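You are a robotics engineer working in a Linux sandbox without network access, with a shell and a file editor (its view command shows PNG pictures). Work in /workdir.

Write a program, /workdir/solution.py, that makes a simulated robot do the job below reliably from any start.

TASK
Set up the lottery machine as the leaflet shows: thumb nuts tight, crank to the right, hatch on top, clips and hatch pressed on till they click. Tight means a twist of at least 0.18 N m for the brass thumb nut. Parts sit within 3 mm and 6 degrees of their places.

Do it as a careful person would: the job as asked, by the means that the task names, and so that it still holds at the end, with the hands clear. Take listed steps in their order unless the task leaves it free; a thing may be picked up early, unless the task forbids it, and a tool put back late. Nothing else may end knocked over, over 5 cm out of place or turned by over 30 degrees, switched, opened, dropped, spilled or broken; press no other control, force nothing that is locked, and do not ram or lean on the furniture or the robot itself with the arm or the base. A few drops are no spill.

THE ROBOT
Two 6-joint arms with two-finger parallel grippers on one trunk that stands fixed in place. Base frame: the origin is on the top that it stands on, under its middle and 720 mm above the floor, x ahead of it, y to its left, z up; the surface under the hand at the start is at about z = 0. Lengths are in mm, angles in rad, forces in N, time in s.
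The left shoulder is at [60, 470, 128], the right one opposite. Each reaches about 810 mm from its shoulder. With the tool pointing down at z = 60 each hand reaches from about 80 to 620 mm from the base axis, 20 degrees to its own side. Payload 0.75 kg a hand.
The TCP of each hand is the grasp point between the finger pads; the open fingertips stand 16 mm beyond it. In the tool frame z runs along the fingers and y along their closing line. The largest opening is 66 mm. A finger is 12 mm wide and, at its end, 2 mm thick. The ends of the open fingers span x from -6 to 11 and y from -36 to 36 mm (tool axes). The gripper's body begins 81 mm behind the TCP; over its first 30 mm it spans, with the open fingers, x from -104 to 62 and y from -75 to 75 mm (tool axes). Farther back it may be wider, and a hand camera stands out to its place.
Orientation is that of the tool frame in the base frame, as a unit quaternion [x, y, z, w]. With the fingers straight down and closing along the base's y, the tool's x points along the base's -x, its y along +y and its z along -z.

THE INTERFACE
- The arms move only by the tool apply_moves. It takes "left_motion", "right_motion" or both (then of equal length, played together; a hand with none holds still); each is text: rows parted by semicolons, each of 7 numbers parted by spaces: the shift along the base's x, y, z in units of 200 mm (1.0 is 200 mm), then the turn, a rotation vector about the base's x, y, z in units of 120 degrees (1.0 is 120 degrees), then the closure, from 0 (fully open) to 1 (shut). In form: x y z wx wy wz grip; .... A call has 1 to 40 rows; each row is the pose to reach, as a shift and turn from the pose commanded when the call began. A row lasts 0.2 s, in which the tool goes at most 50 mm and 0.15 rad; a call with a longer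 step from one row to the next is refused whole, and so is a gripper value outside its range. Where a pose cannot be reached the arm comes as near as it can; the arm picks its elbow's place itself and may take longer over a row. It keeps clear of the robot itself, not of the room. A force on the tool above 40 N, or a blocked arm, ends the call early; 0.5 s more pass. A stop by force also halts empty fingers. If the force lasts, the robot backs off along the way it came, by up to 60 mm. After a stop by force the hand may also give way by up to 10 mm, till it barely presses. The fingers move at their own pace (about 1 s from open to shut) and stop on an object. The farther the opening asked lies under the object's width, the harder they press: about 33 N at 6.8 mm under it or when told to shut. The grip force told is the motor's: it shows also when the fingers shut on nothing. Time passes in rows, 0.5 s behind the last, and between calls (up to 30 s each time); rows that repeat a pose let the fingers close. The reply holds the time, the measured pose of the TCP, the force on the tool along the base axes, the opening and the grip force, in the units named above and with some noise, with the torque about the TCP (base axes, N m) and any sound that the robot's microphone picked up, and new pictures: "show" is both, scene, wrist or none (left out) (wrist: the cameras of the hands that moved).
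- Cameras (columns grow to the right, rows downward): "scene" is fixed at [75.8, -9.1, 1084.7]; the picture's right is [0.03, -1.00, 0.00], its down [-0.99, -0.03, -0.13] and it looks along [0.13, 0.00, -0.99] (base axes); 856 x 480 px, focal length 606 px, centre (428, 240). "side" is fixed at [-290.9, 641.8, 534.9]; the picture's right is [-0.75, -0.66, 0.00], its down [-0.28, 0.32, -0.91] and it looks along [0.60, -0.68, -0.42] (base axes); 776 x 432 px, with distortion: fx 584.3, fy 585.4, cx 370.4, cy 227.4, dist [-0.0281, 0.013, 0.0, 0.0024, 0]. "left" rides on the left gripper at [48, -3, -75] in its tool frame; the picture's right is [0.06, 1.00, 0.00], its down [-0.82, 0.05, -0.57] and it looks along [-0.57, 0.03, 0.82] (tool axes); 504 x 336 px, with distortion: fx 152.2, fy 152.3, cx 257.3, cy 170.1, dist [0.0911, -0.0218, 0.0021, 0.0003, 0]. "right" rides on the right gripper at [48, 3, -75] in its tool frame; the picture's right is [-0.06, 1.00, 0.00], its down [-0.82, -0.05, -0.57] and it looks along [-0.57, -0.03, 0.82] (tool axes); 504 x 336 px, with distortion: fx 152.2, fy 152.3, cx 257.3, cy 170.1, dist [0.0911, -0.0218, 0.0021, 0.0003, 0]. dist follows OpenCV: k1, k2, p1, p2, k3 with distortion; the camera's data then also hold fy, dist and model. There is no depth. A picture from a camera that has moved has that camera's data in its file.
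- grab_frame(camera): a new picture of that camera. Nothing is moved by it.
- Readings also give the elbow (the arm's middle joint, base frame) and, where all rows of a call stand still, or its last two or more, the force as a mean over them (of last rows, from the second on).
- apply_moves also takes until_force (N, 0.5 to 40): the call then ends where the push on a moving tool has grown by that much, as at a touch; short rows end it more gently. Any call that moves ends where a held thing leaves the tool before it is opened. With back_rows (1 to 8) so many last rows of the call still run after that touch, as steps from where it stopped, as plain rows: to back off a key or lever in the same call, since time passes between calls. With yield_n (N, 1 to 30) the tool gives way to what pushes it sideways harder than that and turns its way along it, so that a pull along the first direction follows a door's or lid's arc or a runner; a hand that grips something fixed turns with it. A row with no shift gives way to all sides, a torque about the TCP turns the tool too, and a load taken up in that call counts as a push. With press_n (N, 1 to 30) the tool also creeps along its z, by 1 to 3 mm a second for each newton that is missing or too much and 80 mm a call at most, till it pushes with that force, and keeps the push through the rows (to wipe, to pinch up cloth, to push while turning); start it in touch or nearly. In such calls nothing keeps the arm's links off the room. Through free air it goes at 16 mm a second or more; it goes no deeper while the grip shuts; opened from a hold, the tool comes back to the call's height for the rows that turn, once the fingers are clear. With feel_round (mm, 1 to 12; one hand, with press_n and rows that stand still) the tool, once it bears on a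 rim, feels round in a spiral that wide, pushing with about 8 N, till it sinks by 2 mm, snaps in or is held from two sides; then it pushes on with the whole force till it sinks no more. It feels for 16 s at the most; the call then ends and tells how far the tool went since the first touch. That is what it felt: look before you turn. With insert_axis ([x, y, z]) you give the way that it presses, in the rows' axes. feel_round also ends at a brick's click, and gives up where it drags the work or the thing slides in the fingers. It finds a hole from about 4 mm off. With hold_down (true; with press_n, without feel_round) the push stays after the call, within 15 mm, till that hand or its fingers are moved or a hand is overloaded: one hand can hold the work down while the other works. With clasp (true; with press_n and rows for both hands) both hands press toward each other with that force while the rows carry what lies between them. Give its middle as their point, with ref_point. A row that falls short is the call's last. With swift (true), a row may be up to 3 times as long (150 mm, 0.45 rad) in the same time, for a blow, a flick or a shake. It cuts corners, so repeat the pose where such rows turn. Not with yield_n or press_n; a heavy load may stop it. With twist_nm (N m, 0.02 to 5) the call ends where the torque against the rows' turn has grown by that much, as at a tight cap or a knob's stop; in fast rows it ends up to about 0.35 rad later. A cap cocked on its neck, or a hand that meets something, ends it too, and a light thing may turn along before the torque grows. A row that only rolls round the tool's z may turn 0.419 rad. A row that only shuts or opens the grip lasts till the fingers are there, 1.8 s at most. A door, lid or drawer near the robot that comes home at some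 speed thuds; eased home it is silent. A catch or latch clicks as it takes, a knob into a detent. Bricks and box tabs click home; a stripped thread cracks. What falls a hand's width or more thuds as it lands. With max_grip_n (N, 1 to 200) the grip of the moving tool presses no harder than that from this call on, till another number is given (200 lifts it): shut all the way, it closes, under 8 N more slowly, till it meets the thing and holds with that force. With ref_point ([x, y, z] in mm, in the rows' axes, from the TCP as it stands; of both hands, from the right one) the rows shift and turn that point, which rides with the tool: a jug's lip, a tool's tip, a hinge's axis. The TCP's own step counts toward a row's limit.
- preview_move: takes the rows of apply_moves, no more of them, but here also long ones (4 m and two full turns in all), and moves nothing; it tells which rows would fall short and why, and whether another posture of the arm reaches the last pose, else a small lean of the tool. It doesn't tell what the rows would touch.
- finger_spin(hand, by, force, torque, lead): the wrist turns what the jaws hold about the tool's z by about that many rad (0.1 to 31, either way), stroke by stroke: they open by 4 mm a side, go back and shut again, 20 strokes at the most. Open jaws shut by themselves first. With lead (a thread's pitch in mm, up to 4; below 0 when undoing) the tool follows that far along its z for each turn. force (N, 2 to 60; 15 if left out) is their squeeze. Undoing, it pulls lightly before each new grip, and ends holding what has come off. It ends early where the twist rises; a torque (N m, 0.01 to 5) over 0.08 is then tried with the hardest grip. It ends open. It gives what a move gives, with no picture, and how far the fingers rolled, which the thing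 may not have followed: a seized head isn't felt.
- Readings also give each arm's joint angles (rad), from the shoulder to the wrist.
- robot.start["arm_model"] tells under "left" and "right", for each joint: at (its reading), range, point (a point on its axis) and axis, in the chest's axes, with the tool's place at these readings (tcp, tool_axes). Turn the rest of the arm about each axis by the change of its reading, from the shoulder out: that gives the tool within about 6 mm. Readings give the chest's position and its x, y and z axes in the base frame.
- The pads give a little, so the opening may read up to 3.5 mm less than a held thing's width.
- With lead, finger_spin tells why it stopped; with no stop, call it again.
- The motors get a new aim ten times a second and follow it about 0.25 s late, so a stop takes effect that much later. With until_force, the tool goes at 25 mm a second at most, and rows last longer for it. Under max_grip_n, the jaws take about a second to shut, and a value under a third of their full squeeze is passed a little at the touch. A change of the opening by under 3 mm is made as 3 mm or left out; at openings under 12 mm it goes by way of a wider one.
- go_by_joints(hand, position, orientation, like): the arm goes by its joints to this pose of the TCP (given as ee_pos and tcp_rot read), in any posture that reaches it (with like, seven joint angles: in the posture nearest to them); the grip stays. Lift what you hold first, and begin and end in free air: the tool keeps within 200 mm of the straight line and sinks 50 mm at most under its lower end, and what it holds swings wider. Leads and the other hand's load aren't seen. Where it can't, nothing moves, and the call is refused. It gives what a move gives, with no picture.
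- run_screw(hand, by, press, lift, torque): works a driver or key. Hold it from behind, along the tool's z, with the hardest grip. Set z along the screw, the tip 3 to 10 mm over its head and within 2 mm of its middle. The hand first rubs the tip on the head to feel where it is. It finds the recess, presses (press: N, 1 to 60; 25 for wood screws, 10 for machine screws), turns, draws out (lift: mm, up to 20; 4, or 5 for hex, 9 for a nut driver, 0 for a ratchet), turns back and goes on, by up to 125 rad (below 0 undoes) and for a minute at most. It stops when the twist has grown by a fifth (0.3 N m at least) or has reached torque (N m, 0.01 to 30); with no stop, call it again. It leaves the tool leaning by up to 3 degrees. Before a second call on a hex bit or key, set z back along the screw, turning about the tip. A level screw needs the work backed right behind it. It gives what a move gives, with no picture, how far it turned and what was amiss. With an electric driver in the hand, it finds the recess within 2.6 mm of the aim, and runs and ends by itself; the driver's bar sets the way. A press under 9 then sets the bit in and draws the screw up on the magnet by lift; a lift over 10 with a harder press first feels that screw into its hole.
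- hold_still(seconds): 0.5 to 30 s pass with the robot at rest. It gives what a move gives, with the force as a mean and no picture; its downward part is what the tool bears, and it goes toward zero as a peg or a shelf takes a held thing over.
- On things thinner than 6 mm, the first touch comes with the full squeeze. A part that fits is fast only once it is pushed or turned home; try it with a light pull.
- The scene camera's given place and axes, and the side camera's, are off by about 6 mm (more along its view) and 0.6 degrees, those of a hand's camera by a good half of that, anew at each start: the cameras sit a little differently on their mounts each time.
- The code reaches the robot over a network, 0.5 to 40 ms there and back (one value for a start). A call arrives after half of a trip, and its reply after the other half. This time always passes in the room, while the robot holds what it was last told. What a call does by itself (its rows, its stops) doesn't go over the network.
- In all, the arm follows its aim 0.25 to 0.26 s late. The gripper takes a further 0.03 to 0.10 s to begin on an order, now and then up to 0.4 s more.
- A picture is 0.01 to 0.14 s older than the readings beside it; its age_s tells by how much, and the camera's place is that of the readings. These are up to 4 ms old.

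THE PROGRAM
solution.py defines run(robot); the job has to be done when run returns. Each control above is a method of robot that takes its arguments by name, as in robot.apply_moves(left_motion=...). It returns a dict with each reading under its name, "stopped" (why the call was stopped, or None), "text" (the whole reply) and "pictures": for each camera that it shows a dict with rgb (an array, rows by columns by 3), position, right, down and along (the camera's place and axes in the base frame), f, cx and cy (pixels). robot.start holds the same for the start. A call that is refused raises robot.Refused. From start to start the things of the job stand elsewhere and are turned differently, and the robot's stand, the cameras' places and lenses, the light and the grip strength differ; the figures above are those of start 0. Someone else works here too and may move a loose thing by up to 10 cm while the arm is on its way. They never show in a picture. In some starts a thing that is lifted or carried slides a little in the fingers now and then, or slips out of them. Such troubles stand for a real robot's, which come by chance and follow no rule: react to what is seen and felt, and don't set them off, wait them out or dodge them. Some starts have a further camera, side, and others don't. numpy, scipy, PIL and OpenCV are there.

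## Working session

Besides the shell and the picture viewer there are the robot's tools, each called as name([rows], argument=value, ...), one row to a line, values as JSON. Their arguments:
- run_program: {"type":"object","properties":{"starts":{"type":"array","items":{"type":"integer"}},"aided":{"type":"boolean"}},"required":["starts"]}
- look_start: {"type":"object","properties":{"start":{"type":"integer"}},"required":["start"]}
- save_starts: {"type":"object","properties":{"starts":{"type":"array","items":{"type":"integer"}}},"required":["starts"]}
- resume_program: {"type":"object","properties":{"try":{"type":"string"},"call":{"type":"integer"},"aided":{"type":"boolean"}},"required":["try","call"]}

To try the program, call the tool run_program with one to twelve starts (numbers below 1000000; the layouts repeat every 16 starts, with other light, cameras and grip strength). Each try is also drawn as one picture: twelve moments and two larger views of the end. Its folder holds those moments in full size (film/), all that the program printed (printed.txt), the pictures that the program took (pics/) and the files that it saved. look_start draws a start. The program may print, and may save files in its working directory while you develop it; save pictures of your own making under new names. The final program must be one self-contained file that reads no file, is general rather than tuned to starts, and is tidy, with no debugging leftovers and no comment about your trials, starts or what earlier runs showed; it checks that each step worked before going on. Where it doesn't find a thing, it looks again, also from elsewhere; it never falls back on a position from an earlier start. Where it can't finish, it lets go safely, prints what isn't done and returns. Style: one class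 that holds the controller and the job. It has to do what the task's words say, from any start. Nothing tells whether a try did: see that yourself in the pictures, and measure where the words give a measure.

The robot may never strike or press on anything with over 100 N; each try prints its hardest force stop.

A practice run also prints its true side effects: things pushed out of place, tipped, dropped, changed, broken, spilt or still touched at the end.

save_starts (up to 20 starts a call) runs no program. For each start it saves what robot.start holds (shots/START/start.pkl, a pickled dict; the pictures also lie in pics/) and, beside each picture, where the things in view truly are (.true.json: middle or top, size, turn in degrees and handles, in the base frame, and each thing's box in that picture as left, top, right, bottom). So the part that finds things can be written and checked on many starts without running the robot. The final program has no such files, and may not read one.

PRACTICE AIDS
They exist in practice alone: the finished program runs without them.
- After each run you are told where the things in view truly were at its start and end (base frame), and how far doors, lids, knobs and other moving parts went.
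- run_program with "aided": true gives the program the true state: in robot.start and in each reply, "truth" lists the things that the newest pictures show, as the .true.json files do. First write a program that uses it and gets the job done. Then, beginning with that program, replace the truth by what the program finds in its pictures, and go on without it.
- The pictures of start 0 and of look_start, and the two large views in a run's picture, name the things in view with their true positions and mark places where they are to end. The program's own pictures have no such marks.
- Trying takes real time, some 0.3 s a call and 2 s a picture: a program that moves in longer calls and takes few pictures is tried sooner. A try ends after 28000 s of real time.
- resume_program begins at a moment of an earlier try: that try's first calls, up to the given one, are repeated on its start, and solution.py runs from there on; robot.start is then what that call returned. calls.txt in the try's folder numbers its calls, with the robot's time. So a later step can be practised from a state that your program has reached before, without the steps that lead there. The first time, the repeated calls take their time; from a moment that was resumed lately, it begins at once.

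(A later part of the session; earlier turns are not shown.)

```bash
cd /workdir; cat src/a_geo.py src/d_arm.py src/e_kit.py
```

```text
from functools import lru_cache, partial
from types import SimpleNamespace

import cv2
import numpy as np
from scipy.optimize import least_squares
from scipy.spatial import ConvexHull
from scipy.spatial.transform import Rotation


# ---------------------------------------------------------------- poses (4 x 4, mm, degrees)
def pose(p=(0, 0, 0), R=None):
    T = np.eye(4)
    T[:3, 3] = p
    if R is not None:
        T[:3, :3] = R
    return T


def shift(x=0., y=0., z=0.):
    return pose((x, y, z))


def turn(axis, degrees):
    c, s = np.cos(np.radians(degrees)), np.sin(np.radians(degrees))
    i, j = dict(x=(1, 2), y=(2, 0), z=(0, 1))[axis]
    T = np.eye(4)
    T[i, i], T[i, j], T[j, i], T[j, j] = c, -s, s, c
    return T


def flat(x, y, z, yaw):
    return shift(x, y, z) @ turn('z', yaw)


def inv(T):
    return pose(-T[:3, :3].T @ T[:3, 3], T[:3, :3].T)


def put(T, P):
    return np.asarray(P) @ T[:3, :3].T + T[:3, 3]


def screw(v):
    """The pose for a shift and a rotation vector (rad)."""
    return pose(v[:3], cv2.Rodrigues(np.array(v[3:], float))[0])


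def rotvec(T):
    return Rotation.from_matrix(T[:3, :3]).as_rotvec()


def rotation_onto(a, b):
    return Rotation.align_vectors(b, a)[0].as_rotvec()


def unscrew(T):
    return np.r_[T[:3, 3], rotvec(T)]


def yaw_of(T):
    return np.degrees(np.arctan2(T[1, 0] - T[0, 1], T[0, 0] + T[1, 1]))


def tilt_of(T):
    return np.degrees(np.arccos(np.clip(T[2, 2], -1, 1)))


def wrap(a, period=360.):
    return (a + period / 2) % period - period / 2


def norm(v):
    return np.linalg.norm(v, axis=-1)


def unit(v):
    return v / np.maximum(norm(v), 1e-9)[..., None]


def spread(*s):
    """Standard deviations of a pose, given in mm and degrees."""
    return np.r_[s[:3], np.radians(s[3:])]


# ---------------------------------------------------------------- shapes
# A shape is a set of convex solids, which hide and collide, and of edge samples to look for in pictures.
HERE = np.eye(4)
ON_EDGE = pose(R=[[0, 0, 1], [1, 0, 0], [0, 1, 0]])     # outlines in (y, z), depth along x


def rect(x0, x1, y0, y1):
    return [(x0, y0), (x1, y0), (x1, y1), (x0, y1)]


def ngon(r, n, phase=0.):
    a = phase + np.arange(n) * 2 * np.pi / n
    return np.c_[r * np.cos(a), r * np.sin(a)]


def new_shape(step=3., colour=None, halo=-.35):
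    """What is added has edge samples every step mm and this colour; solids hide what passes within halo mm."""
    return SimpleNamespace(step=step, colour=colour, halo=halo, edges=[], flanks=[], solids=[], colours=[])


def add_hull(s, points, T=HERE):
    s.solids.append(put(T, points))
    s.colours.append(s.colour)


def add_solid(s, outline, z0, z1, T=HERE):
    add_hull(s, [(*p, z) for p in outline for z in (z0, z1)], T)


def add_edge(s, a, b, n1, n2, r=0., T=HERE, count=None):
    """An edge between faces with the normals n1 and n2, rounded by r."""
    a, b = put(T, a), put(T, b)
    n1, n2 = (T[:3, :3] @ unit(np.asarray(n, float)) for n in (n1, n2))
    count = count or max(1, int(norm(b - a) / s.step + .513))
    for t in (np.arange(count) + .5) / count:
        s.edges.append([*(a + (b - a) * t), *unit(b - a), *n1, *n2, r])


def add_prism(s, outline, z0, z1, r=0., T=HERE, solid=True, ends=(1, 1)):
    """The outline runs anticlockwise round the matter."""
    P = np.asarray(outline, float)
    Q = np.roll(P, -1, 0)
    N = unit(np.c_[Q[:, 1] - P[:, 1], P[:, 0] - Q[:, 0], np.zeros(len(P))])
    for i in range(len(P)):
        for z, up, wanted in ((z0, -1, ends[0]), (z1, 1, ends[1])):
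            if wanted:
                add_edge(s, (*P[i], z), (*Q[i], z), N[i], (0, 0, up), r * (wanted == 1), T)
        if N[i] @ N[i - 1] < .9:
            add_edge(s, (*P[i], z0), (*P[i], z1), N[i], N[i - 1], r, T)
    if solid:
        add_solid(s, P, z0, z1, T)


def add_circle(s, radius, z, n1, n2, r=0., T=HERE):
    """n1 and n2 are the two faces' normals as (outward, upward)."""
    for c, d in ngon(1, max(10, int(2 * np.pi * radius / s.step + .5))):
        p, t = np.array([radius * c, radius * d, z]), np.array([-d, c, 0])
        add_edge(s, p - t, p + t, *[(n[0] * c, n[0] * d, n[1]) for n in (n1, n2)], r, T, 1)


def add_cone(s, r0, z0, r1, z1, r=0., T=HERE, ends=(1, 1)):
    for radius, z, up, wanted in ((r0, z0, -1, ends[0]), (r1, z1, 1, ends[1])):
        if wanted:
            add_circle(s, radius, z, (z1 - z0, r0 - r1), (0, up), r, T)
    s.flanks.append((r0, z0, r1, z1, T, max(1, int((z1 - z0) / s.step + .513))))
    add_hull(s, [(*p, z) for radius, z in ((r0, z0), (r1, z1)) for p in ngon(radius, 12)], T)


def add_walls(s, w, d, t, z0, z1, r=0., T=HERE):
    """A rectangular fence, w and d its outer half sizes and t its thickness."""
    add_prism(s, rect(-w, w, -d, d), z0, z1, r, T, False, (2, 1))
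    add_prism(s, rect(t - w, w - t, t - d, d - t)[::-1], z0, z1, 0, T, False)
    for wall in (rect(-w, w, -d, t - d), rect(-w, w, d - t, d), rect(-w, t - w, -d, d), rect(w - t, w, -d, d)):
        add_solid(s, wall, z0, z1, T)


def finish(s):
    hulls = [ConvexHull(points) for points in s.solids]
    planes = [h.equations[np.unique(h.equations.round(4), axis=0, return_index=True)[1]] for h in hulls]
    s.planes, s.starts = np.vstack(planes), np.cumsum([0] + [len(p) for p in planes[:-1]])
    s.edges, s.corners = np.array(s.edges), np.vstack(s.solids)
    s.low, s.high = s.corners.min(0), s.corners.max(0)
    s.middle, s.radius = (s.low + s.high) / 2, norm(s.high - s.low) / 2
    s.centroid = np.average([h.points.mean(0) for h in hulls], 0, [h.volume for h in hulls])
    skin = [s.corners]
    for h in hulls:
        for i, k in zip(*np.nonzero(np.einsum('ij,ikj->ik', h.equations[:, :3], h.equations[h.neighbors, :3]) < .8)):
            a, b = h.points[np.delete(h.simplices[i], k)]
            skin.append(np.linspace(a, b, int(norm(b - a) / 8) + 2))
    skin = np.vstack(skin)
    s.skin = skin[np.unique((skin / 3).round(), axis=0, return_index=True)[1]]
    return s


def merge(pieces):
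    """One shape from (shape, pose) pairs."""
    s = new_shape()
    for piece, T in pieces:
        e = piece.edges
        s.edges += list(np.c_[put(T, e[:, :3]), (e[:, 3:12].reshape(-1, 3) @ T[:3, :3].T).reshape(-1, 9), e[:, 12]])
        s.flanks += [(*flank[:4], T @ flank[4], flank[5]) for flank in piece.flanks]
        s.solids += [put(T, solid) for solid in piece.solids]
        s.colours += piece.colours
    return finish(s)


def hides(s, P, eye):
    """Which of the points lie behind the shape, as seen from the eye (all in the shape's frame)."""
    at_eye = s.planes[:, :3] @ eye + s.planes[:, 3] - s.halo
    rate = (P - eye) @ s.planes[:, :3].T
    t = -at_eye / np.where(np.abs(rate) < 1e-9, 1e-9, rate)
    enter = np.maximum.reduceat(np.where(rate <= -1e-9, t, 0), s.starts, 1)
    leave = np.minimum.reduceat(np.where(rate > -1e-9, t, 1), s.starts, 1)
    return (np.maximum(enter, 0) < np.minimum(leave, 1)).any(1)


def gap_to(s, P):
    """Distance of points (in the shape's frame) from the shape; a little short near its corners."""
    return np.maximum.reduceat(P @ s.planes[:, :3].T + s.planes[:, 3], s.starts, 1).min(1)


def gap_between(a, A, b, B, limit):
    """The room between the shape a at the pose A and b at B, or the limit where that is less."""
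    T = inv(B) @ A
    if norm(put(T, a.middle) - b.middle) < a.radius + b.radius + limit:
        for s, P in ((b, put(T, a.skin)), (a, put(inv(T), b.skin))):
            reach = max(limit, 0)
            P = P[((P > s.low - reach) & (P < s.high + reach)).all(1)]
            if len(P):
                limit = min(limit, gap_to(s, P).min())
    return limit


def edges_from(s, eye):
    """The shape's edge samples for this eye: place, direction, whether they face it, and place before rounding."""
    sharp, D, n1, n2, r = np.split(s.edges, [3, 6, 9, 12], 1)
    ray = unit(eye - sharp)
    f1, f2 = (n1 * ray).sum(1), (n2 * ray).sum(1)
    mid = unit(n1 + n2)
    out = unit(np.cross(D, ray))
    out *= np.sign((out * mid).sum(1, keepdims=True))
    outline = ((f1 > .03) != (f2 > .03))[:, None]
    P = sharp - r * mid / (mid * n1).sum(1, keepdims=True) + r * np.where(outline, out, mid)
    P, D, facing = [P], [D], [np.maximum(f1, f2) > .03]
    for r0, z0, r1, z1, T, count in s.flanks:
        e = put(inv(T), eye)
        c = (r0 + (r1 - r0) * (e[2] - z0) / (z1 - z0)) / max(np.hypot(e[0], e[1]), 1e-6)
        t = ((np.arange(count) + .5) / count)[:, None]
        for a in np.arctan2(e[1], e[0]) + np.array([-1, 1]) * np.arccos(np.clip(c, -1, 1)):
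            low, high = (put(T, (radius * np.cos(a), radius * np.sin(a), z)) for radius, z in ((r0, z0), (r1, z1)))
            P.append(low + (high - low) * t)
            D.append(np.tile(unit(high - low), (count, 1)))
            facing.append(np.full(count, abs(c) < .98))
    return np.vstack(P), np.vstack(D), np.concatenate(facing), np.vstack([sharp] + P[1:])


# ---------------------------------------------------------------- an arm's chain
UPPER, FORE, HAND = 305.85, 300., 199.75
LINKS = (('z', 0), ('y', UPPER), ('y', 0), ('z', FORE), ('y', 0), ('z', HAND))
LOWEST, HIGHEST = np.array([[-2.6, -1.4, .35, -2.2, .4, -2.93], [2.6, 1.3, 2.8, 2.2, 2.12, 2.93]])
STIFFNESS = np.array([90, 240, 215, 40, 42, 10.])           # N m for a radian between command and joint
SLACK = np.array([4.5, 4.7, 3.2, 1.2, .6, 3.8]) * 1e-3      # how far friction holds an unloaded joint off its command
LEVER = np.array([500, 500, 400, 200, 200, 110.])           # about how far a radian of each joint moves the hand
CAMERAS = dict(left=pose((48, -2.86, -74.6), [[.06, -.8166, -.5742], [.9982, .0485, .035], [-.0006, -.5753, .818]]),
               right=pose((48, 2.86, -74.6), [[-.0587, -.8165, -.5744], [.9983, -.0478, -.0341], [.0004, -.5754, .8179]]))


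def chain(shoulder, q):
    """The frames of the six joints and, last, of the tool."""
    T, frames = pose(shoulder), []
    for (axis, length), angle in zip(LINKS, np.degrees(q)):
        frames.append(T @ turn(axis, angle))
        T = frames[-1] @ shift(z=length)
    return frames + [T]


def solve(shoulder, T):
    """The joint angles for a pose of the tool, or None where it is too far off."""
    x, y, z = T[:3, 3] - HAND * T[:3, 2] - shoulder
    bend = (x * x + y * y + z * z - UPPER ** 2 - FORE ** 2) / (2 * UPPER * FORE)
    if abs(bend) > 1:
        return None
    waist, elbow = np.arctan2(y, x), np.arccos(bend)
    lean = np.arctan2(np.hypot(x, y), z) - np.arctan2(FORE * np.sin(elbow), UPPER + FORE * bend)
    M = (turn('y', -np.degrees(lean + elbow)) @ turn('z', -np.degrees(waist)) @ T)[:3, :3]
    return np.array([waist, lean, elbow, np.arctan2(M[1, 2], M[0, 2]), np.arccos(np.clip(M[2, 2], -1, 1)),
                     np.arctan2(M[2, 1], -M[2, 0])])


def jacobian(shoulder, q, point):
    """Shift of a point of the hand (rows 0 to 2) and its turn (3 to 5) for a radian of each joint."""
    frames = chain(shoulder, q)
    axes = np.array([T[:3, 'xyz'.index(axis)] for T, (axis, _) in zip(frames, LINKS)])
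    return np.c_[np.cross(axes, point - np.array([T[:3, 3] for T in frames[:6]])), axes].T


def sag(q):
    """How far the arm's weight turns each joint from its command."""
    frames, moment, torques = chain(np.zeros(3), q), np.zeros(3), np.zeros(6)
    for j, weight in ((4, (0, 0, .41)), (3, (0, 0, 0)), (2, (0, 0, 1.72)), (1, (.85, 0, 4.7))):
        moment += np.cross(frames[j][:3, :3] @ weight, (0, 0, -1))
        torques[j] = moment @ frames[j][:3, 'xyz'.index(LINKS[j][0])]
    return torques / STIFFNESS


def between(A, B, t):
    """The pose a share t of the straight way from A to B."""
    return pose(A[:3, 3] + t * (B - A)[:3, 3], (screw(np.r_[0, 0, 0, t * rotvec(B @ inv(A))]) @ A)[:3, :3])


# ---------------------------------------------------------------- what is known of each kind of part
def kind(shape, turns, grips=(), lift=0, key=(0, 0, 0), stop=0.):
    """turns: how many turns about z look alike. grips: point, closing line and width, the usual one first.

    lift: how far the part has to rise to come free of its seat. key: the point that meets the seat first.
    stop: how far above its place it comes to rest until it is pressed or turned."""
    alike = [turn('z', 360 * k / turns) for k in range(turns)]
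    return SimpleNamespace(shape=shape, alike=alike, rests=resting_poses(shape, alike)[:None if grips else 1],
                           grips=grips, lift=lift, key=np.array(key, float), stop=stop)


KINDS = dict(
    plinth=kind(plinth_shape(), 1),
    leaflet=kind(leaflet_shape(), 1),
    holder=kind(box_shape(12, 9, 22), 2),
    upright=kind(upright_shape(), 1, [((-28, 0, 112), 'y', 35.4), ((-28, 0, 85), 'x', 13.8)], 20, (18, 0, 0)),
    nut=kind(nut_shape(), 24, [((0, 0, 12), 'y', 26)], 12, stop=7.),
    dish=kind(dish_shape(), 2, [((0, 0, 16), 'y', 52), ((0, 0, 8), 'y', 52), ((0, 0, 11), 'z', 22)], 7),
    drum=kind(drum_shape(), 1, [((0, y, 70 + z), 'x', 52) for z, y in ngon(50, 8)], 18, (0, 0, 70)),
    clip=kind(clip_shape(), 2, [((0, 0, 14), 'y', 45), ((0, 0, 9), 'y', 45), ((0, 0, 12), 'x', 18)], 6),
    hatch=kind(hatch_shape(), 24, [((0, 0, 22), 'y', 17.6), ((0, 0, 9), 'y', 42)], 7),
    sign=kind(sign_shape(), 2, [((0, 0, 125), 'y', 8), ((0, 0, 80), 'x', 13.6)], 24),
    bell=kind(bell_shape(), 24, [((0, 0, 68), 'y', 14.2)], 7))

# What stands on the table, in the order in which it is looked for: the plainest first.
KIT = 'plinth leaflet drum dish hatch nut nut bell upright upright sign clip clip'.split()
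LOOKOUTS = [(x, side * y) for x, y in ((330, 100), (330, 300), (120, 250), (150, 80)) for side in (1, -1)]

# The leaflet's steps: each part's place in the plinth's frame (x to the right, y to the back).
STEPS = (('upright', flat(-68, 40, TOP, 180)), ('upright', flat(68, 40, TOP, 0)),
         ('nut', shift(-86, 40, TOP + 8)), ('nut', flat(86, 40, TOP + 8, 180)),
         ('dish', shift(0, -58, TOP)), ('drum', shift(0, 40, TOP + 42)),
         ('clip', flat(-40, 40, TOP + 119, 180)), ('clip', shift(40, 40, TOP + 119)),
         ('hatch', shift(0, 40, TOP + 175)), ('sign', shift(-90, -54, TOP)), ('bell', shift(86, -54, TOP)))

# The axle is not quite round: the drum stays upright only if it leans on the slots' back. The clips have to miss its hubs.
BIAS = dict(drum=shift(0, 1.8, 70) @ turn('x', -2) @ shift(z=-70), clip=shift(.6))

# How far a pose is expected to be off: of a thing that stands, and of one in the hand (about the pads).
STANDING, IN_HAND = spread(3, 3, 1, .3, .3, 1), spread(2.5, .7, 2.5, .7, 3, .7)

BOARD = 8.                                                  # the thickness of the parts' boards
BACK = 45.                                                  # from how far back the hand comes up to a grip
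SWING = 23.                                                 # how far the hand can roll either way beside an upright
FIXTURES = [(column_shape((52, 0, 700)), HERE)] + [
    (column_shape((112, 0, 25), (68, 25, 170)), shift(60, y)) for y in (-470, 470)]


@lru_cache(None)
def grips(name, spare):
    """The tool's poses in a part's frame, with their widths, that keep the rest of the hand off the part.

    The spare ones, some of them shallow, are for a part that has fallen over."""
    part, found = KINDS[name], []
    for point, line, width in part.grips[:None if spare else 1]:
        across = shift(*point) @ dict(x=turn('z', 90), y=HERE, z=turn('x', 90))[line]
        for flip in (0, 180)[:1 + (len(part.alike) == 1 or line == 'z')]:
            for tilt in range(-180, 180, 15) if spare else range(-130, 131, 10):
                grip = across @ turn('z', flip) @ turn('y', tilt) @ DOWN @ shift(*-PAD)
                if gap_between(hand_shape(min(OPEN, width + 12)), grip, part.shape, HERE, 5) > 4:
                    found += [(grip @ shift(z=-short), width) for short in (0, 4)[:1 + spare]]
    return found


def steady(shape, rest):
    """Whether a shape that is set down in this resting pose will stay so."""
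    corners, middle = put(rest, shape.corners), put(rest, shape.centroid)
    feet = corners[corners[:, 2] < .5, :2]
    sides = ConvexHull(np.vstack([feet + d for d in ngon(.1, 3)])).equations
    return -(sides[:, :2] @ middle[:2] + sides[:, 2]).max() > .12 * middle[2]


def new_thing(name, T=None):
    """place: where on the plinth a part has been set. tumbled: whether it may lie any way up."""
    return SimpleNamespace(kind=name, shape=KINDS[name].shape, T=T, place=None, tumbled=False)


def as_text(rows):
    return ';'.join(' '.join(f'{x:.6f}' for x in row) for row in rows)


def need(condition, trouble):
    if not condition:
        raise RuntimeError(trouble)
    return condition
```

```bash
cd /workdir; cat src/f_motion.py src/h_plan.py
```

```text
class Job:
    """Controls both arms and sets up the machine."""

    def __init__(self, robot):
        self.robot, self.reply = robot, robot.start
        self.rng = np.random.default_rng(1)
        self.things = [new_thing(name) for name in KIT]
        self.plinth, self.drum = (self.things[KIT.index(name)] for name in ('plinth', 'drum'))
        self.spots, self.clicked = [], False
        self.arms = [self.new_arm('left', 470), self.new_arm('right', -470)]

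    # ------------------------------------------------------------ moving
    def new_arm(self, name, y):
        """The true joints are the read ones plus zero, and turn about base; shoulder is the base as read."""
        U, _, V = np.linalg.svd(CAMERAS[name][:3, :3])
        arm = SimpleNamespace(name=name, side=np.sign(y), shoulder=np.array([60., y, 128]), zero=np.zeros(6),
                              mount=pose(CAMERAS[name][:3, 3], U @ V), width=OPEN, slack=SLACK.copy(),
                              doubt=np.diag(np.r_[np.zeros(6), .4 * SLACK] ** 2), held=None, hold=None, span=0.)
        v = new_view(self.robot.start['pictures'][name])
        arm.base, arm.lens = arm.shoulder.copy(), SimpleNamespace(size=v.size, f=v.f, c=v.c, dist=v.dist)
        self.guess_command(arm)
        return arm

    def partner(self, arm):
        return self.arms[arm is self.arms[0]]

    def read(self, arm, what):
        return np.array(self.reply[f'{arm.name}_{what}'], float)

    def read_pose(self, arm):
        return pose(self.read(arm, 'ee_pos'), Rotation.from_quat(self.read(arm, 'tcp_rot')).as_matrix())

    def joints(self, arm):
        T = self.read_pose(arm)
        while (q := solve(arm.shoulder, T)) is None:
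            T[:3, 3] -= unit(T[:3, 3] - HAND * T[:3, 2] - arm.shoulder)
        return q + arm.zero

    def tool(self, arm, q=None):
        return chain(arm.base, self.joints(arm) if q is None else q)[-1]

    def reach(self, arm, T, spare=0.):
        """The true joint angles for this pose of the tool, or None."""
        q = solve(arm.base, T)
        if q is not None and (q - arm.zero > LOWEST + spare).all() and (q - arm.zero < HIGHEST - spare).all():
            return q

    def send(self, arm, commands, **options):
        """Plays commanded joint angles as rows, cut to the allowed size. Tells whether all of them were played."""
        poses = [arm.command]
        for q in commands:
            A, B = poses[-1], chain(arm.shoulder, q - arm.zero)[-1]
            n = int(max(norm((B - A)[:3, 3]) / 48, norm(rotvec(B @ inv(A))) / .145)) + 1
            poses += [between(A, B, (k + 1) / n) for k in range(n)]
        poses = poses[1:] or poses
        while poses:
            rows = []
            while len(rows) < min(40, len(poses)) and norm(rotvec(poses[len(rows)] @ inv(arm.command))) < 2.8:
                rows.append((poses[len(rows)], arm.width))
            if not self.play(arm, rows, **options):
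                return False
            poses = poses[len(rows):]
        return True

    def row(self, arm, T, width=OPEN):
        return np.r_[(T - arm.command)[:3, 3] / 200, rotvec(T @ inv(arm.command)) / np.radians(120), 1 - width / OPEN]

    def play(self, arm, rows, **options):
        """One call, whose rows are pairs of a commanded pose and an opening."""
        text = as_text([self.row(arm, *row) for row in rows])
        self.reply = self.robot.apply_moves(**{f'{arm.name}_motion': text}, **options)
        arm.command, arm.width = rows[-1]
        self.clicked |= 'snap' in self.reply['text']
        if self.reply['stopped'] or 'out of reach' in self.reply['text']:
            self.guess_command(arm)
            return False
        return True

    def glide(self, arm, path, free=True, **options):
        """Moves through true joint angles, a row each, leading each joint by what its friction takes."""
        start = self.joints(arm)
        ways = np.clip(np.diff([start] + list(path), axis=0) * LEVER / .25, -1, 1)
        far = norm((path[-1] - start) * LEVER)
        self.doubt_command(arm, .2 + .003 * far, .03 + .0005 * far)
        sags = [sag(q) for q in path]
        commands = [q - low + (arm.slack + .28 * np.abs(low)) * way for q, low, way in zip(path, sags, ways)]
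        done = self.send(arm, commands + commands[-1:] + [path[-1] - sags[-1]], **options)
        if done and free:
            self.learn(arm, path[-1], ways[-1])
        return done

    def learn(self, arm, q, way):
        """A Kalman step: what a move in free air fell short by tells the true command and the joints' friction."""
        T = self.tool(arm, q)
        J = jacobian(arm.base, q, T[:3, 3])
        to_joints = np.linalg.inv(np.r_[J[:3], T[:3, :3].T @ J[3:]])
        moved = np.abs(way) > .9
        H = np.c_[-to_joints, np.diag(way)][moved]
        noise = (.5 * to_joints[:, :3] @ to_joints[:, :3].T + 4e-6 * np.eye(6))[moved][:, moved]
        gain = arm.doubt @ H.T @ np.linalg.inv(H @ arm.doubt @ H.T + noise)
        x = gain @ np.clip(q - self.joints(arm), -.04, .04)[moved]
        arm.doubt -= gain @ H @ arm.doubt
        arm.command = pose(x[:3]) @ arm.command @ screw(np.r_[0, 0, 0, x[3:6]])
        arm.slack = np.clip(arm.slack + x[6:], 0, 2.5 * SLACK)

    def doubt_command(self, arm, mm, degrees):
        arm.doubt[:6, :6] += np.diag(spread(*[mm] * 3, *[degrees] * 3) ** 2)

    def guess_command(self, arm):
        q = self.joints(arm)
        arm.command = chain(arm.shoulder, q - sag(q) - arm.zero)[-1]
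        self.doubt_command(arm, 5, 1)

    def straight(self, arm, goal, pace=12., **options):
        """Moves the tool straight to a pose, at pace mm a row."""
        start = self.tool(arm)
        n = int(max(norm((goal - start)[:3, 3]), 200 * norm(rotvec(goal @ inv(start)))) / pace) + 1
        path = [solve(arm.base, between(start, goal, (k + 1) / n)) for k in range(n)]
        return all(q is not None for q in path) and self.glide(arm, path, **options)

    def miss(self, arm, goal, points):
        """How far points that ride with the tool are from where the goal would put them."""
        return norm(put(self.tool(arm), points) - put(goal, points)).max()

    def settle(self, arm, goal, points=(PAD,), within=.6, tries=4):
        for _ in range(tries):
            if self.miss(arm, goal, points) < within:
                return True
            self.straight(arm, goal)
        return self.miss(arm, goal, points) < within

    def set_fingers(self, arm, width, **options):
        arm.width = float(np.clip(width, 0, OPEN))
        self.send(arm, [], **options)
        return self.read(arm, 'grip_width')

    # ------------------------------------------------------------ keeping clear
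    def obstacles(self, *but):
        return [(t.shape, t.T) for t in self.things
                if t.T is not None and not any(t is other for other in but + tuple(arm.held for arm in self.arms))]

    def links(self, arm, q, width):
        frames = chain(arm.base, q)
        return [(hand_shape(round(float(width))), frames[6]), (LIMB, frames[3])]

    def surroundings(self, arm, *but):
        other = self.partner(arm)
        return self.obstacles(*but) + FIXTURES + self.links(other, self.joints(other), OPEN)

    def room(self, movers, others, limit, floor=BOARD):
        """The least room that the movers have to the floor and the others, or the limit where that is less."""
        for shape, T in movers:
            limit = min(limit, lowest(shape, T) - floor)
            for other in others:
                limit = gap_between(shape, T, *other, limit)
        return limit

    def movers(self, arm, q):
        links = self.links(arm, q, arm.width if arm.held is None else self.read(arm, 'grip_width'))
        return links + ([(arm.held.shape, links[0][1] @ arm.hold)] if arm.held else [])

    def way_out(self, arm, q, others, margin):
        """The shortest straight way from a tight spot into free air, in steps of 10 mm; only q where there is none."""
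        T, room = self.tool(arm, q), self.room(self.movers(arm, q), others, margin)
        axes = (HERE if self.plinth.T is None else self.plinth.T)[:3, :3]
        directions = [(0, 0, 1), -T[:3, 2]] + [unit(axes @ (*d, up)) for up in (2, 1, .2) for d in ngon(1, 8)]
        ways = [(np.array(d), [q], room) for d in directions]
        while room < margin and ways and len(ways[0][1]) < 15:
            d, way, before = ways.pop(0)
            step = self.reach(arm, pose(10 * len(way) * d) @ T, .02)
            now = -np.inf if step is None else self.room(self.movers(arm, step), others, margin)
            if now >= margin:
                return way + [step]
            if now > min(before, 12) - 1:
                ways.append((d, way + [step], max(before, now)))
        return [q]

    def route(self, arm, start, goal, others, margin):
        """Corners of a free way in joint space, found by growing a tree from each end."""
        ends = [(q, min(margin, self.room(self.movers(arm, q), others, margin) - 1.5)) for q in (start, goal)]

        def free(q):
            need = min([margin] + [room + .12 * max(0, norm((q - end) * LEVER) - 6) for end, room in ends])
            return self.room(self.movers(arm, q), others, need) >= need

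        def clear(a, b):
            steps = np.linspace(a, b, int(norm((b - a) * LEVER) / 18) + 3)[1:]
            return all(free(steps[k]) for k in np.argsort([f'{k:08b}'[::-1] for k in range(len(steps))]))

        trees = [[[start]], [[goal]]]
        way = [start, goal] if clear(start, goal) else None
        for k in range(600):
            if way:
                break
            mine, theirs = trees[k % 2], trees[1 - k % 2]
            branch = mine[self.rng.integers(len(mine))]
            q = branch[-1] + self.rng.normal(size=6) * self.rng.uniform(10, 70) / LEVER
            q[1] -= self.rng.uniform(0, .3)
            q = np.clip(q, LOWEST + .05 + arm.zero, HIGHEST - .05 + arm.zero)
            if clear(branch[-1], q):
                mine.append(branch + [q])
                for other in sorted(theirs, key=lambda b: self.tool(arm, b[-1])[2, 3])[-2:] + theirs[:1]:
                    if not way and clear(q, other[-1]):
                        way = (mine[-1] + other[::-1])[::1 - 2 * (k % 2)]
        k = 0
        while way and k < len(way) - 2:
            if clear(way[k], way[k + 2]):
                del way[k + 1]
            else:
                k += 1
        return way

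    def travel(self, arm, goal, margin=22., pace=36.):
        """Goes to true joint angles round whatever is in the way, easing off at each corner."""
        others = self.surroundings(arm)
        for margin in (margin, margin / 2):
            path, approach = (self.way_out(arm, q, others, margin * .7) for q in (self.joints(arm), goal))
            way = self.route(arm, path[-1], approach[-1], others, margin)
            if way:
                break
        else:
            return False
        for a, b in zip(way, way[1:]):
            length = max(norm((b - a) * LEVER), 300 * norm(b[3:] - a[3:]))
            n = int(length / pace) + 3
            speed = np.minimum(np.minimum(np.arange(1, n + 1), np.arange(n, 0, -1)) / 2.5, 1)
            path += list(a + np.outer(np.cumsum(speed) / speed.sum(), b - a))
        return self.glide(arm, path[1:] + approach[-2::-1])

    def park(self, arm):
        goal = self.reach(arm, shift(330, arm.side * 560, 300) @ DOWN)
        return norm((goal - self.joints(arm)) * LEVER) < 40 or self.travel(arm, goal)

    # ------------------------------------------------------------ choosing a grip
    def strain(self, arm, q):
        """Grows as a posture nears the ends of the joints or the stretched arm."""
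        _, _, elbow, roll, pitch, spin = q - arm.zero
        return float((np.maximum(0, [.9 - elbow, abs(roll) - 1.3, .8 - pitch, pitch - 1.9, abs(spin) - 2.6]) ** 2).sum() * 8)

    def stance(self, arm, part, T, grip, width, rise, turns=None):
        """The best way for the arm to have the part in this grip at T (or a pose that looks alike), or None.

        The hand has to come and go along its fingers, and to rise with the part."""
        options = []
        for alike in turns or KINDS[part.kind].alike:
            tool = T @ alike @ grip
            if tool[2, 2] < -.25:
                stops = [tool, tool @ shift(z=-20), tool @ shift(z=-BACK), shift(z=rise / 2) @ tool, shift(z=rise) @ tool]
                joints = [self.reach(arm, stop, .03) for stop in stops]
                if all(q is not None for q in joints):
                    cost = max(self.strain(arm, q) for q in joints) + .02 * abs(joints[0][5])
                    options.append((cost, alike, tool, joints))
        best, others, floor = None, self.obstacles(part) + FIXTURES, np.clip(lowest(part.shape, T), 0, BOARD)
        for cost, alike, tool, joints in sorted(options, key=lambda o: o[0]):
            if best and cost > best.cost:
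                break
            room = 9.
            for q in joints:
                if room > 1.5:
                    room = self.room(self.links(arm, q, min(OPEN, width + 12)), others, room, floor - 1)
            aloof = self.room([(hand_shape(OPEN, False), shift(z=50) @ tool)], FIXTURES, 35) if room > 1.5 else 0
            cost += ((9 - room) / 4) ** 2 + ((35 - aloof) / 8) ** 2
            if room > 1.5 and (not best or cost < best.cost):
                best = SimpleNamespace(arm=arm, grip=grip, width=width, turn=alike, tool=tool, cost=cost)
        return best

    def allowed(self, stance):
        """Near its own base the robot is asked whether it would go there."""
        arm = stance.arm
        if norm((stance.tool[:3, 3] - arm.base)[:2]) > 300:
            return True
        inward = pose(4 * unit((arm.base - stance.tool[:3, 3]) * (1, 1, 0)))
        stops = [self.reach(arm, inward @ stance.tool @ shift(z=-back)) for back in (BACK, 0)]
        if any(q is None for q in stops):
            return False
        poses = [chain(arm.shoulder, q - sag(q) - arm.zero)[-1] for q in stops]
        rows = [self.row(arm, T) for T in [shift(z=120) @ poses[0]] + poses]
        return 'body' not in self.robot.preview_move(**{f'{arm.name}_motion': as_text(rows)})['text']

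    def blur(self, stance, part, place, host):
        """How uncertain (mm) a picture from just above the place leaves the held part's foot against its host."""
        arm, rise = stance.arm, shift(z=KINDS[part.kind].lift + 3)
        v = SimpleNamespace(**vars(arm.lens), T=rise @ stance.tool @ arm.mount)
        hand, load = (hand_shape(round(stance.width), False), rise @ stance.tool), rise @ stance.tool @ inv(stance.grip)
        key, total = put(place, KINDS[part.kind].key), 0.
        pad = rise @ stance.tool @ shift(*PAD)
        for shape, T, others, pivot, sigma in ((part.shape, load, [hand], pad, IN_HAND),
                                               (host.shape, host.T, [hand, (part.shape, load)], host.T, STANDING)):
            lines = visible_edges(v, shape, T, others)
            J = slopes(v, lines, pivot) * np.sqrt(lines.weight)[:, None]
            doubt = np.linalg.inv(J.T @ J + np.diag(sigma ** -2.))
            across = inv(pivot)[:3, :2].T
            A = np.c_[across, np.cross(put(inv(pivot), key), across)]
            total += np.trace(A @ doubt @ A.T)
        return np.sqrt(total)

    def placing(self, arm, part, place, grip, width):
        """A nut has to go on with the fingers straight down and the hand's flat side to the upright."""
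        if part.kind != 'nut':
            return self.stance(arm, part, place, grip, width, KINDS[part.kind].lift + 12)
        if tilt_of(grip) > 173 and all(self.reach(arm, self.nut_stance(place, a), .03) is not None for a in (-SWING, SWING)):
            return self.stance(arm, part, place, grip, width, 24, [turn('z', -yaw_of(grip @ DOWN))])

    def placings(self, part, place, spare=False):
        """The stances in which either arm can set the part in its place, with their costs."""
        found, host = [], self.drum if part.kind == 'hatch' else self.plinth
        for arm in self.arms:
            for grip, width in grips(part.kind, spare):
                stance = self.placing(arm, part, place, grip, width)
                if stance:
                    lean, blur = 180 - tilt_of(stance.tool), self.blur(stance, part, place, host)
                    stance.cost += (lean / 35) ** 2 + (blur / .6) ** 2
                    found.append(stance)
        return sorted(found, key=lambda s: s.cost)

    def picking(self, part, stance, T=None):
        return self.stance(stance.arm, part, part.T if T is None else T, stance.grip, stance.width, 30)

    def direct(self, part, placings, T=None):
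        """The cheapest of the placings whose grip can also be taken where the part is, or None."""
        pairs = [(s.cost + pick.cost, s, pick) for s in placings if (pick := self.picking(part, s, T))]
        for _, stance, pick in sorted(pairs, key=lambda p: p[0]):
            if self.allowed(pick) and self.allowed(stance):
                return stance

    def landings(self, part, rest):
        """Free poses in which the part can be set down to rest so: where the largest parts have stood."""
        others = self.obstacles(part) + FIXTURES
        centred = shift(*-put(rest, part.shape.centroid)[:2]) @ rest
        yaws = range(0, 360 // len(KINDS[part.kind].alike) if tilt_of(rest) < 1 else 360, 20)
        poses = [flat(*spot, yaw) @ centred for _, spot in sorted(self.spots)[-5:] for yaw in yaws]
        return (T for T in self.rng.permutation(poses) if self.room([(part.shape, T)], others, 10, -20) >= 10)

    def stopover(self, part, holds, rest, placings=None):
        """A good stance, in one of these holds, to set the part down in such a rest; from there one of the placings has to work."""
        found = []
        for T in self.landings(part, rest):
            for hold in holds:
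                stance = self.picking(part, hold, T)
                if stance and self.allowed(stance):
                    if placings is None or self.direct(part, placings[:10], T):
                        stance.cost += hold.cost + ((180 - tilt_of(stance.tool)) / 45) ** 2
                        found.append(stance)
                    break
            if len(found) == 6:
                break
        return min(found, key=lambda s: s.cost, default=None)

    def holds_on(self, part, spare):
        """The stances in which either arm can take the part as it lies, the easiest first."""
        found = [self.stance(arm, part, part.T, grip, width, 30) for arm in self.arms for grip, width in grips(part.kind, spare)]
        for stance in filter(None, found):
            stance.cost += ((180 - tilt_of(stance.tool)) / 45) ** 2
        return [s for s in sorted(filter(None, found), key=lambda s: s.cost)[:60] if self.allowed(s)]

    def steady_rests(self, part):
        return sorted((rest for rest in KINDS[part.kind].rests if steady(part.shape, rest)), key=tilt_of)

    def plan(self, parts, place):
        """The part to take next and the stance to bring it to, and whether that is its place or a stopover."""
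        placings = self.placings(parts[0], place)
        for part in parts:
            if stance := self.direct(part, placings):
                return part, stance, True
        for spare in (False, True):
            for part in parts:
                holds, rests = self.holds_on(part, spare), self.steady_rests(part)
                if tilt_of(rests[0]) < 1 and (stance := self.stopover(part, holds, rests[0], placings)):
                    return part, stance, False
        placings = self.placings(part, place, True)
        if stance := self.direct(part, placings):
            return part, stance, True
        for rest in rests:
            better = tilt_of(rest) < tilt_of(part.T) - 30
            if stance := self.stopover(part, holds, rest, None if better else placings):
                return part, stance, False
        need(False, f'there is no way to bring the {part.kind} to its place')
```

```bash
cd /workdir; cat src/i_steps.py
```

```text
    # ------------------------------------------------------------ picking up and setting down
    def go(self, arm, T):
        q = self.reach(arm, T)
        need(q is not None and self.travel(arm, q), f'the {arm.name} hand did not get through')

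    def move(self, arm, T, pace=8., **options):
        need(self.straight(arm, T, pace, **options), f'the {arm.name} hand was stopped')

    def close_on(self, arm, width):
        self.set_fingers(arm, 0)
        arm.span = self.set_fingers(arm, 0) if self.read(arm, 'finger_force') < 15 else self.read(arm, 'grip_width')
        self.doubt_command(arm, 1.5, .3)
        return abs(arm.span + 1 - width) < 4.5

    def holds(self, arm):
        return arm.held is not None and abs(self.read(arm, 'grip_width') - arm.span) < 4

    def check_hold(self, arm, v):
        need(self.holds(arm) and self.see_held(arm, v).score > .25, f'the {arm.held.kind} does not sit in the hand')

    def grasp(self, part, stance):
        """Looks at the part from just before the grip, and closes the fingers on it."""
        arm, pick = stance.arm, self.picking(part, stance)
        self.park(self.partner(arm))
        for _ in range(4):
            arm.width = min(OPEN, stance.width + 24)
            self.go(arm, need(pick, f'the {part.kind} cannot be gripped as planned').tool @ shift(z=-BACK))
            v = self.look(arm)
            need(self.spot(v, part) if part.place is None else self.see_drum(v), f'the {part.kind} is not where it was')
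            pick = self.picking(part, stance)
            if pick and self.miss(arm, pick.tool @ shift(z=-BACK), [PAD, (0, 40, 0)]) < 10:
                break
        else:
            need(False, f'the {part.kind} is seen in another place at each look')
        arm.width = min(OPEN, stance.width + 14)
        self.move(arm, pick.tool @ shift(z=-BACK + 12))
        self.move(arm, pick.tool)
        self.settle(arm, pick.tool, within=1.3, tries=2)
        if not self.close_on(arm, stance.width):
            self.withdraw(arm, stance.width)
            need(False, f'the fingers did not close on the {part.kind}')
        arm.held, arm.hold = part, inv(self.tool(arm)) @ part.T @ pick.turn

    def take(self, part, stance):
        """Picks the part up and sees how it sits in the hand. Where it stood there is now room to set things down."""
        self.grasp(part, stance)
        foot = lowest(part.shape, part.T)
        if part.kind == 'sign' and tilt_of(part.T) < 10 and foot < TOP - 5:
            self.things.append(new_thing('holder', part.T))
        elif tilt_of(part.T) < 3 and foot < TOP - 5:
            self.spots.append((part.shape.radius, (*put(part.T, part.shape.centroid)[:2], foot)))
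        self.move(stance.arm, shift(z=30) @ self.tool(stance.arm))
        self.check_hold(stance.arm, self.look(stance.arm))
        part.tumbled = False

    def withdraw(self, arm, width):
        if arm.held:
            arm.held.T, arm.held = self.tool(arm) @ arm.hold, None
        self.set_fingers(arm, width + 13)
        self.doubt_command(arm, 1.5, .3)
        self.straight(arm, self.tool(arm) @ shift(z=-BACK), 8)

    def set_down(self, arm, T):
        """Lowers the held part at this pose until it bears, and lets go."""
        self.go(arm, shift(z=30) @ T @ inv(arm.hold))
        if self.holds(arm):
            self.see_held(arm, self.look(arm))
        goal = T @ inv(arm.hold)
        self.settle(arm, shift(z=14) @ goal, within=1.)
        for up in range(7, -12, -3):
            self.move(arm, shift(z=up) @ goal, 3, free=False)
            if (above := (self.tool(arm) - goal)[2, 3]) > up + 2.5:
                self.move(arm, shift(z=above) @ goal, 3, free=False)
                break
        self.withdraw(arm, arm.span)

    # ------------------------------------------------------------ setting a part in its place
    def place(self, name, rel):
        """Where a part belongs; the hatch goes with the drum."""
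        return self.drum.T @ shift(z=133) if name == 'hatch' else self.plinth.T @ rel

    def height(self, arm, place):
        """How far the held part is above its place."""
        key = KINDS[arm.held.kind].key
        return put(inv(place) @ self.tool(arm) @ arm.hold, key)[2] - key[2]

    def set_in(self, arm, rel):
        """Carries the held part over its place, lines it up by sight and lowers it; where it jams, tries anew.

        Gives the tool's pose that has the part in its place."""
        part = arm.held
        lift, key, stop = KINDS[part.kind].lift, KINDS[part.kind].key, KINDS[part.kind].stop

        def suits():
            return need(self.placing(arm, part, self.place(part.kind, rel), inv(arm.hold), arm.span), 'the grip does not suit')

        def aim(up):
            return self.place(part.kind, rel) @ BIAS.get(part.kind, HERE) @ shift(*aside, up) @ stance.turn @ inv(arm.hold)

        stance = suits()
        self.go(arm, shift(z=lift + 12) @ stance.tool)
        for attempt in range(7):
            aside = ngon(.9, 5)[attempt * 2 % 5] * (attempt > 1)
            for _ in range(5):
                v = self.look(arm)
                self.check_hold(arm, v)
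                self.see_seat(v, part.kind)
                if self.miss(arm, aim(lift + 3), [put(arm.hold, key), (0, 0, -100)]) > 22:
                    stance = suits()
                    self.go(arm, shift(z=lift + 12) @ stance.tool)
                    continue
                off = self.miss(arm, aim(lift + 3), [put(arm.hold, key)])
                self.settle(arm, aim(lift + 3), [put(arm.hold, key)], .7)
                if off < 1.6:
                    break
            self.clicked = False
            for up in [*np.arange(lift - 6, stop - 1, -7), stop - 3]:
                self.move(arm, aim(up), 3, free=False)
                if self.height(arm, self.place(part.kind, rel)) > max(up + 3.4, stop + 3) and not self.clicked:
                    break
            else:
                return aim(0)
            self.move(arm, aim(lift + 5), 4, free=False)
        need(False, f'the {part.kind} does not go in')

    def press_home(self, arm, goal, place):
        """Pushes the held part toward its place, harder step by step, until there is a click."""
        q = solve(arm.base, goal)
        lead = -place[:3, 2] @ jacobian(arm.base, q, put(place, (0, 0, 7)))[:3] / 1000 / STIFFNESS
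        for force in (7, 12, 16, 20, 23, 26, 29, 32, 35, 38):
            if self.clicked or not self.send(arm, [q - sag(q) + lead * force] * 2):
                break
        self.send(arm, [q - sag(q) + lead] * 2)
        return self.clicked

    def sits(self, arm, part):
        """Looks whether the part that the hand has just let go is in its place."""
        v = self.look(arm)
        self.see_machine(v)
        if part.kind in ('drum', 'hatch') and not self.see_drum(v):
            return False
        if part is self.drum:
            return norm(put(part.T - self.plinth.T @ part.place, (0, 0, 70))) < 3
        return self.see_part(v, part, spread(2, 2, 3, 3, 3, 3)) and self.alike(part, part.T, self.place(part.kind, part.place), 2.7, 5)

    def join(self, host, part):
        """From here on the part counts as a piece of its host."""
        T = part.place if host is self.plinth else shift(z=133)
        host.shape = merge([(host.shape, HERE), (part.shape, T)])
        self.things = [thing for thing in self.things if thing is not part]

    def bring(self, name, rel):
        """Picks up a part of this kind in a grip that suits its place, by way of stopovers if need be."""
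        for _ in range(4):
            place = self.place(name, rel)
            parts = [t for t in self.things if t.kind == name and t.place is None and t.T is not None]
            need(parts, f'no {name} is in sight')
            part, stance, final = self.plan(sorted(parts, key=lambda t: norm((t.T - place)[:3, 3])), place)
            self.take(part, stance)
            if final:
                return stance.arm
            self.set_down(stance.arm, stance.tool @ inv(stance.grip))
        need(False, f'the {name} cannot be got into a grip that suits')

    def mount(self, name, rel):
        """Fetches a part and puts it on the machine."""
        arm = self.bring(name, rel)
        part, goal = arm.held, self.set_in(arm, rel)
        if name == 'nut':
            self.roll(arm, (-SWING, 0, 0), (-SWING, 0, 0), (0, 0, 0), (SWING, 0, 0), (SWING, 0, 0))
            part.T, part.place, arm.held = self.plinth.T @ rel @ shift(z=KINDS[name].stop), rel, None
            return self.set_fingers(arm, 36)
        clicked = name in ('clip', 'hatch') and self.press_home(arm, goal, self.place(name, rel))
        self.withdraw(arm, arm.span)
        part.place = rel
        if not (self.sits(arm, part) and name not in ('clip', 'hatch') or clicked):
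            part.place = None
            need(False, f'the {name} does not sit in its place')
        if name in ('upright', 'hatch'):
            self.join(self.plinth if name == 'upright' else self.drum, part)

    # ------------------------------------------------------------ the nuts
    def nut_stance(self, T, angle):
        return T @ turn('z', angle) @ shift(1.5, 0, 22) @ DOWN

    def roll(self, arm, *rows):
        """Each row gives a clockwise roll about the fingers, a push along them and an opening. Gives the last twist."""
        done = self.play(arm, [(arm.command @ turn('z', angle) @ shift(z=push), width) for angle, push, width in rows])
        return -self.read(arm, 'moment') @ self.read_pose(arm)[:3, 2] if done else np.inf

    def centre_on(self, arm, nut, angle):
        """Looks at the nut on its stud and brings the open fingers round it. Gives its height and the tool's pose."""
        self.set_fingers(arm, 36)
        for _ in range(3):
            v = self.look(arm)
            self.see_seat(v, 'nut')
            need(self.see_part(v, nut, spread(1, 1, 2, 2, 2, .1)), 'the nut is not on its stud')
            seat = self.plinth.T @ nut.place
            x, y, up = put(inv(seat), put(nut.T, (0, 0, 12))) - (0, 0, 12)
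            if np.hypot(x, y) > 3.5 or up > 11:
                nut.place = None
                need(False, 'the nut is not on its stud')
            goal = self.nut_stance(seat @ shift(x, y, max(up, 0)), angle)
            off = self.miss(arm, goal, [PAD])
            self.settle(arm, goal, [PAD, (0, 30, -60)], .7)
            if off < 4:
                break
        return up, goal

    def run_down(self, arm, nut, running):
        """Turns the nut in strokes, which the upright keeps short, until it will not follow. Notes the strokes' twists."""
        for batch in range(14):
            up, goal = self.centre_on(arm, nut, -SWING)
            push = 3. * (up > KINDS['nut'].stop - 1.6)
            for _ in range(7):
                back = [(0, 0, 33), (-SWING, 0, 33), (-2 * SWING, 0, 33), (-2 * SWING, 0, 33), (-2 * SWING, 0, 22)]
                ahead = [(-2 * SWING, push, 22)] * bool(push) + [(-SWING, push, 22), (0, push, 22), (0, push, 22)]
                twist = self.roll(arm, *back, *ahead)
                walked = norm((put(self.tool(arm), PAD) - put(goal, PAD))[:2])
                if push and twist < np.inf:
                    self.roll(arm, (0, 0, 33), (0, -push, 33))
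                if up < 2.5 and (twist > np.median(running) + .15 or walked > 3):
                    return
                running.append(min(twist, .3))
                if walked > 1.8 or twist == np.inf:
                    break

    def tighten(self, arm, nut, running):
        """Turns on in the hardest grip, by small steps, until the twist has risen well past what is asked for."""
        up, _ = self.centre_on(arm, nut, SWING - 5)
        need(self.close_on(arm, 26), 'the fingers did not close on the nut')
        start, turned, rise, most = self.tool(arm), 0., 0., 0.
        while most < .28 and turned < 2 * SWING - 8 and self.miss(arm, start, [PAD]) < 3:
            step = 1.4 if rise < .06 else .6
            rise = self.roll(arm, (step, 0, 0), (step, 0, 0)) - running
            turned, most = turned + step, max(most, rise)
            need(rise < np.inf, 'the hand was stopped at the nut')
        self.roll(arm, (-1, 0, 0), (-1, 0, 36))
        return most > .22 and up < 1.5

    def screw_down(self, nut):
        """Runs the nut down its stud and tightens it."""
        seat = self.plinth.T @ nut.place
        arm = min(self.arms, key=lambda a: self.miss(a, self.nut_stance(seat, 0), [PAD]))
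        if self.miss(arm, self.nut_stance(seat, 0), [PAD]) > 20:
            grip = inv(seat) @ self.nut_stance(seat, 0)
            stances = [self.placing(a, nut, seat, grip, 26) for a in self.arms]
            arm = min(need([s for s in stances if s], 'the nut is out of reach'), key=lambda s: s.cost).arm
            self.park(self.partner(arm))
            arm.width = 36
            self.go(arm, shift(z=BACK) @ seat @ grip)
        running = [.13]
        for _ in range(4):
            self.run_down(arm, nut, running)
            if self.tighten(arm, nut, np.median(running)):
                self.move(arm, self.nut_stance(self.plinth.T @ nut.place, 0))
                return self.withdraw(arm, 23)
        need(False, 'the nut does not get tight')

    # ------------------------------------------------------------ the drum
    def right_drum(self):
        """Turns the drum back where it has rolled, until it is seen to stay with its hatch on top."""
        for _ in range(5):
            place = self.plinth.T @ self.drum.place
            stances = [s for s in self.placings(self.drum, place) if self.picking(self.drum, s) and self.allowed(s)]
            stance = need(stances, 'the drum is out of reach')[0]
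            arm = stance.arm
            self.park(self.partner(arm))
            arm.width = OPEN
            self.go(arm, stance.tool @ shift(z=-BACK))
            v = self.look(arm)
            self.see_seat(v, 'hatch')
            if tilt_of(self.drum.T) < 3.5:
                return
            self.grasp(self.drum, stance)
            for _ in range(2):
                v = self.look(arm)
                self.check_hold(arm, v)
                self.see_machine(v)
                self.move(arm, self.plinth.T @ self.drum.place @ BIAS['drum'] @ shift(z=-1) @ inv(arm.hold), 3, free=False)
            self.withdraw(arm, arm.span)
        need(False, 'the drum does not stay upright')

    # ------------------------------------------------------------ the job
    def survey(self):
        """Finds the things, and learns how each arm truly stands to the plinth."""
        for arm in self.arms:
            self.park(arm)
        self.review()
        self.look_around([thing for thing in self.things if thing.T is None])
        need(self.plinth.T is not None, 'the plinth is not in sight')
        for arm in self.arms:
            for _ in range(3):
                before, done = self.plinth.T, self.calibrate(arm)
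                self.park(arm)
                self.review()
                if done and self.plinth.T is before:
                    break
            else:
                need(False, f'the {arm.name} hand does not make out the plinth')

    def recover(self, name):
        """Frees the hands after a trouble, and finds out where the machine and the parts of this kind now are."""
        for arm in self.arms:
            part = arm.held
            self.set_fingers(arm, 0 if part else max(arm.width, self.read(arm, 'grip_width') + 10))
            if part and part.place is not None:
                self.withdraw(arm, arm.span)
            elif part and not self.holds(arm):
                T = self.tool(arm) @ arm.hold
                part.T, part.tumbled, arm.held = shift(z=-lowest(part.shape, T)) @ T, True, None
            self.park(arm)
        seen = self.review()
        self.look_around([t for t in self.things if (t.kind == name or t is self.plinth) and t.place is None
                          and not any(t is other for other in seen + [arm.held for arm in self.arms])])
        for arm in self.arms:
            if arm.held:
                self.put_away(arm)

    def put_away(self, arm):
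        part = arm.held
        self.see_held(arm, self.look(arm))
        hold = SimpleNamespace(arm=arm, grip=inv(arm.hold), width=arm.span, cost=0)
        stance = next(filter(None, (self.stopover(part, [hold], rest) for rest in self.steady_rests(part))), None)
        self.set_down(arm, need(stance, f'there is no room to set the {part.kind} down').tool @ arm.hold)
        self.park(arm)

    def persist(self, name, work):
        """Does a piece of work; after a trouble, sorts things out and does it anew. Tells whether it got done."""
        for attempt in range(9):
            try:
                if attempt:
                    self.recover(name)
                work()
                return True
            except (RuntimeError, self.robot.Refused) as trouble:
                print(f'{name}: {trouble}')
        return False

    def step(self, name, rel):
        def part():
            return next((thing for thing in self.things if thing.place is rel), None)

        if not part():
            self.review()
            self.mount(name, rel)
        if name == 'nut':
            self.screw_down(part())

    def run(self):
        work = [('survey', self.survey)]
        for name, rel in STEPS:
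            work += [('drum', self.right_drum)] * (name == 'hatch') + [(name, partial(self.step, name, rel))]
        work += [('drum', self.right_drum)]
        while work and self.persist(*work[0]):
            del work[0]
        for arm in self.arms:
            self.park(arm)
        if work:
            print('Not done:', ', '.join(name for name, _ in work))
```

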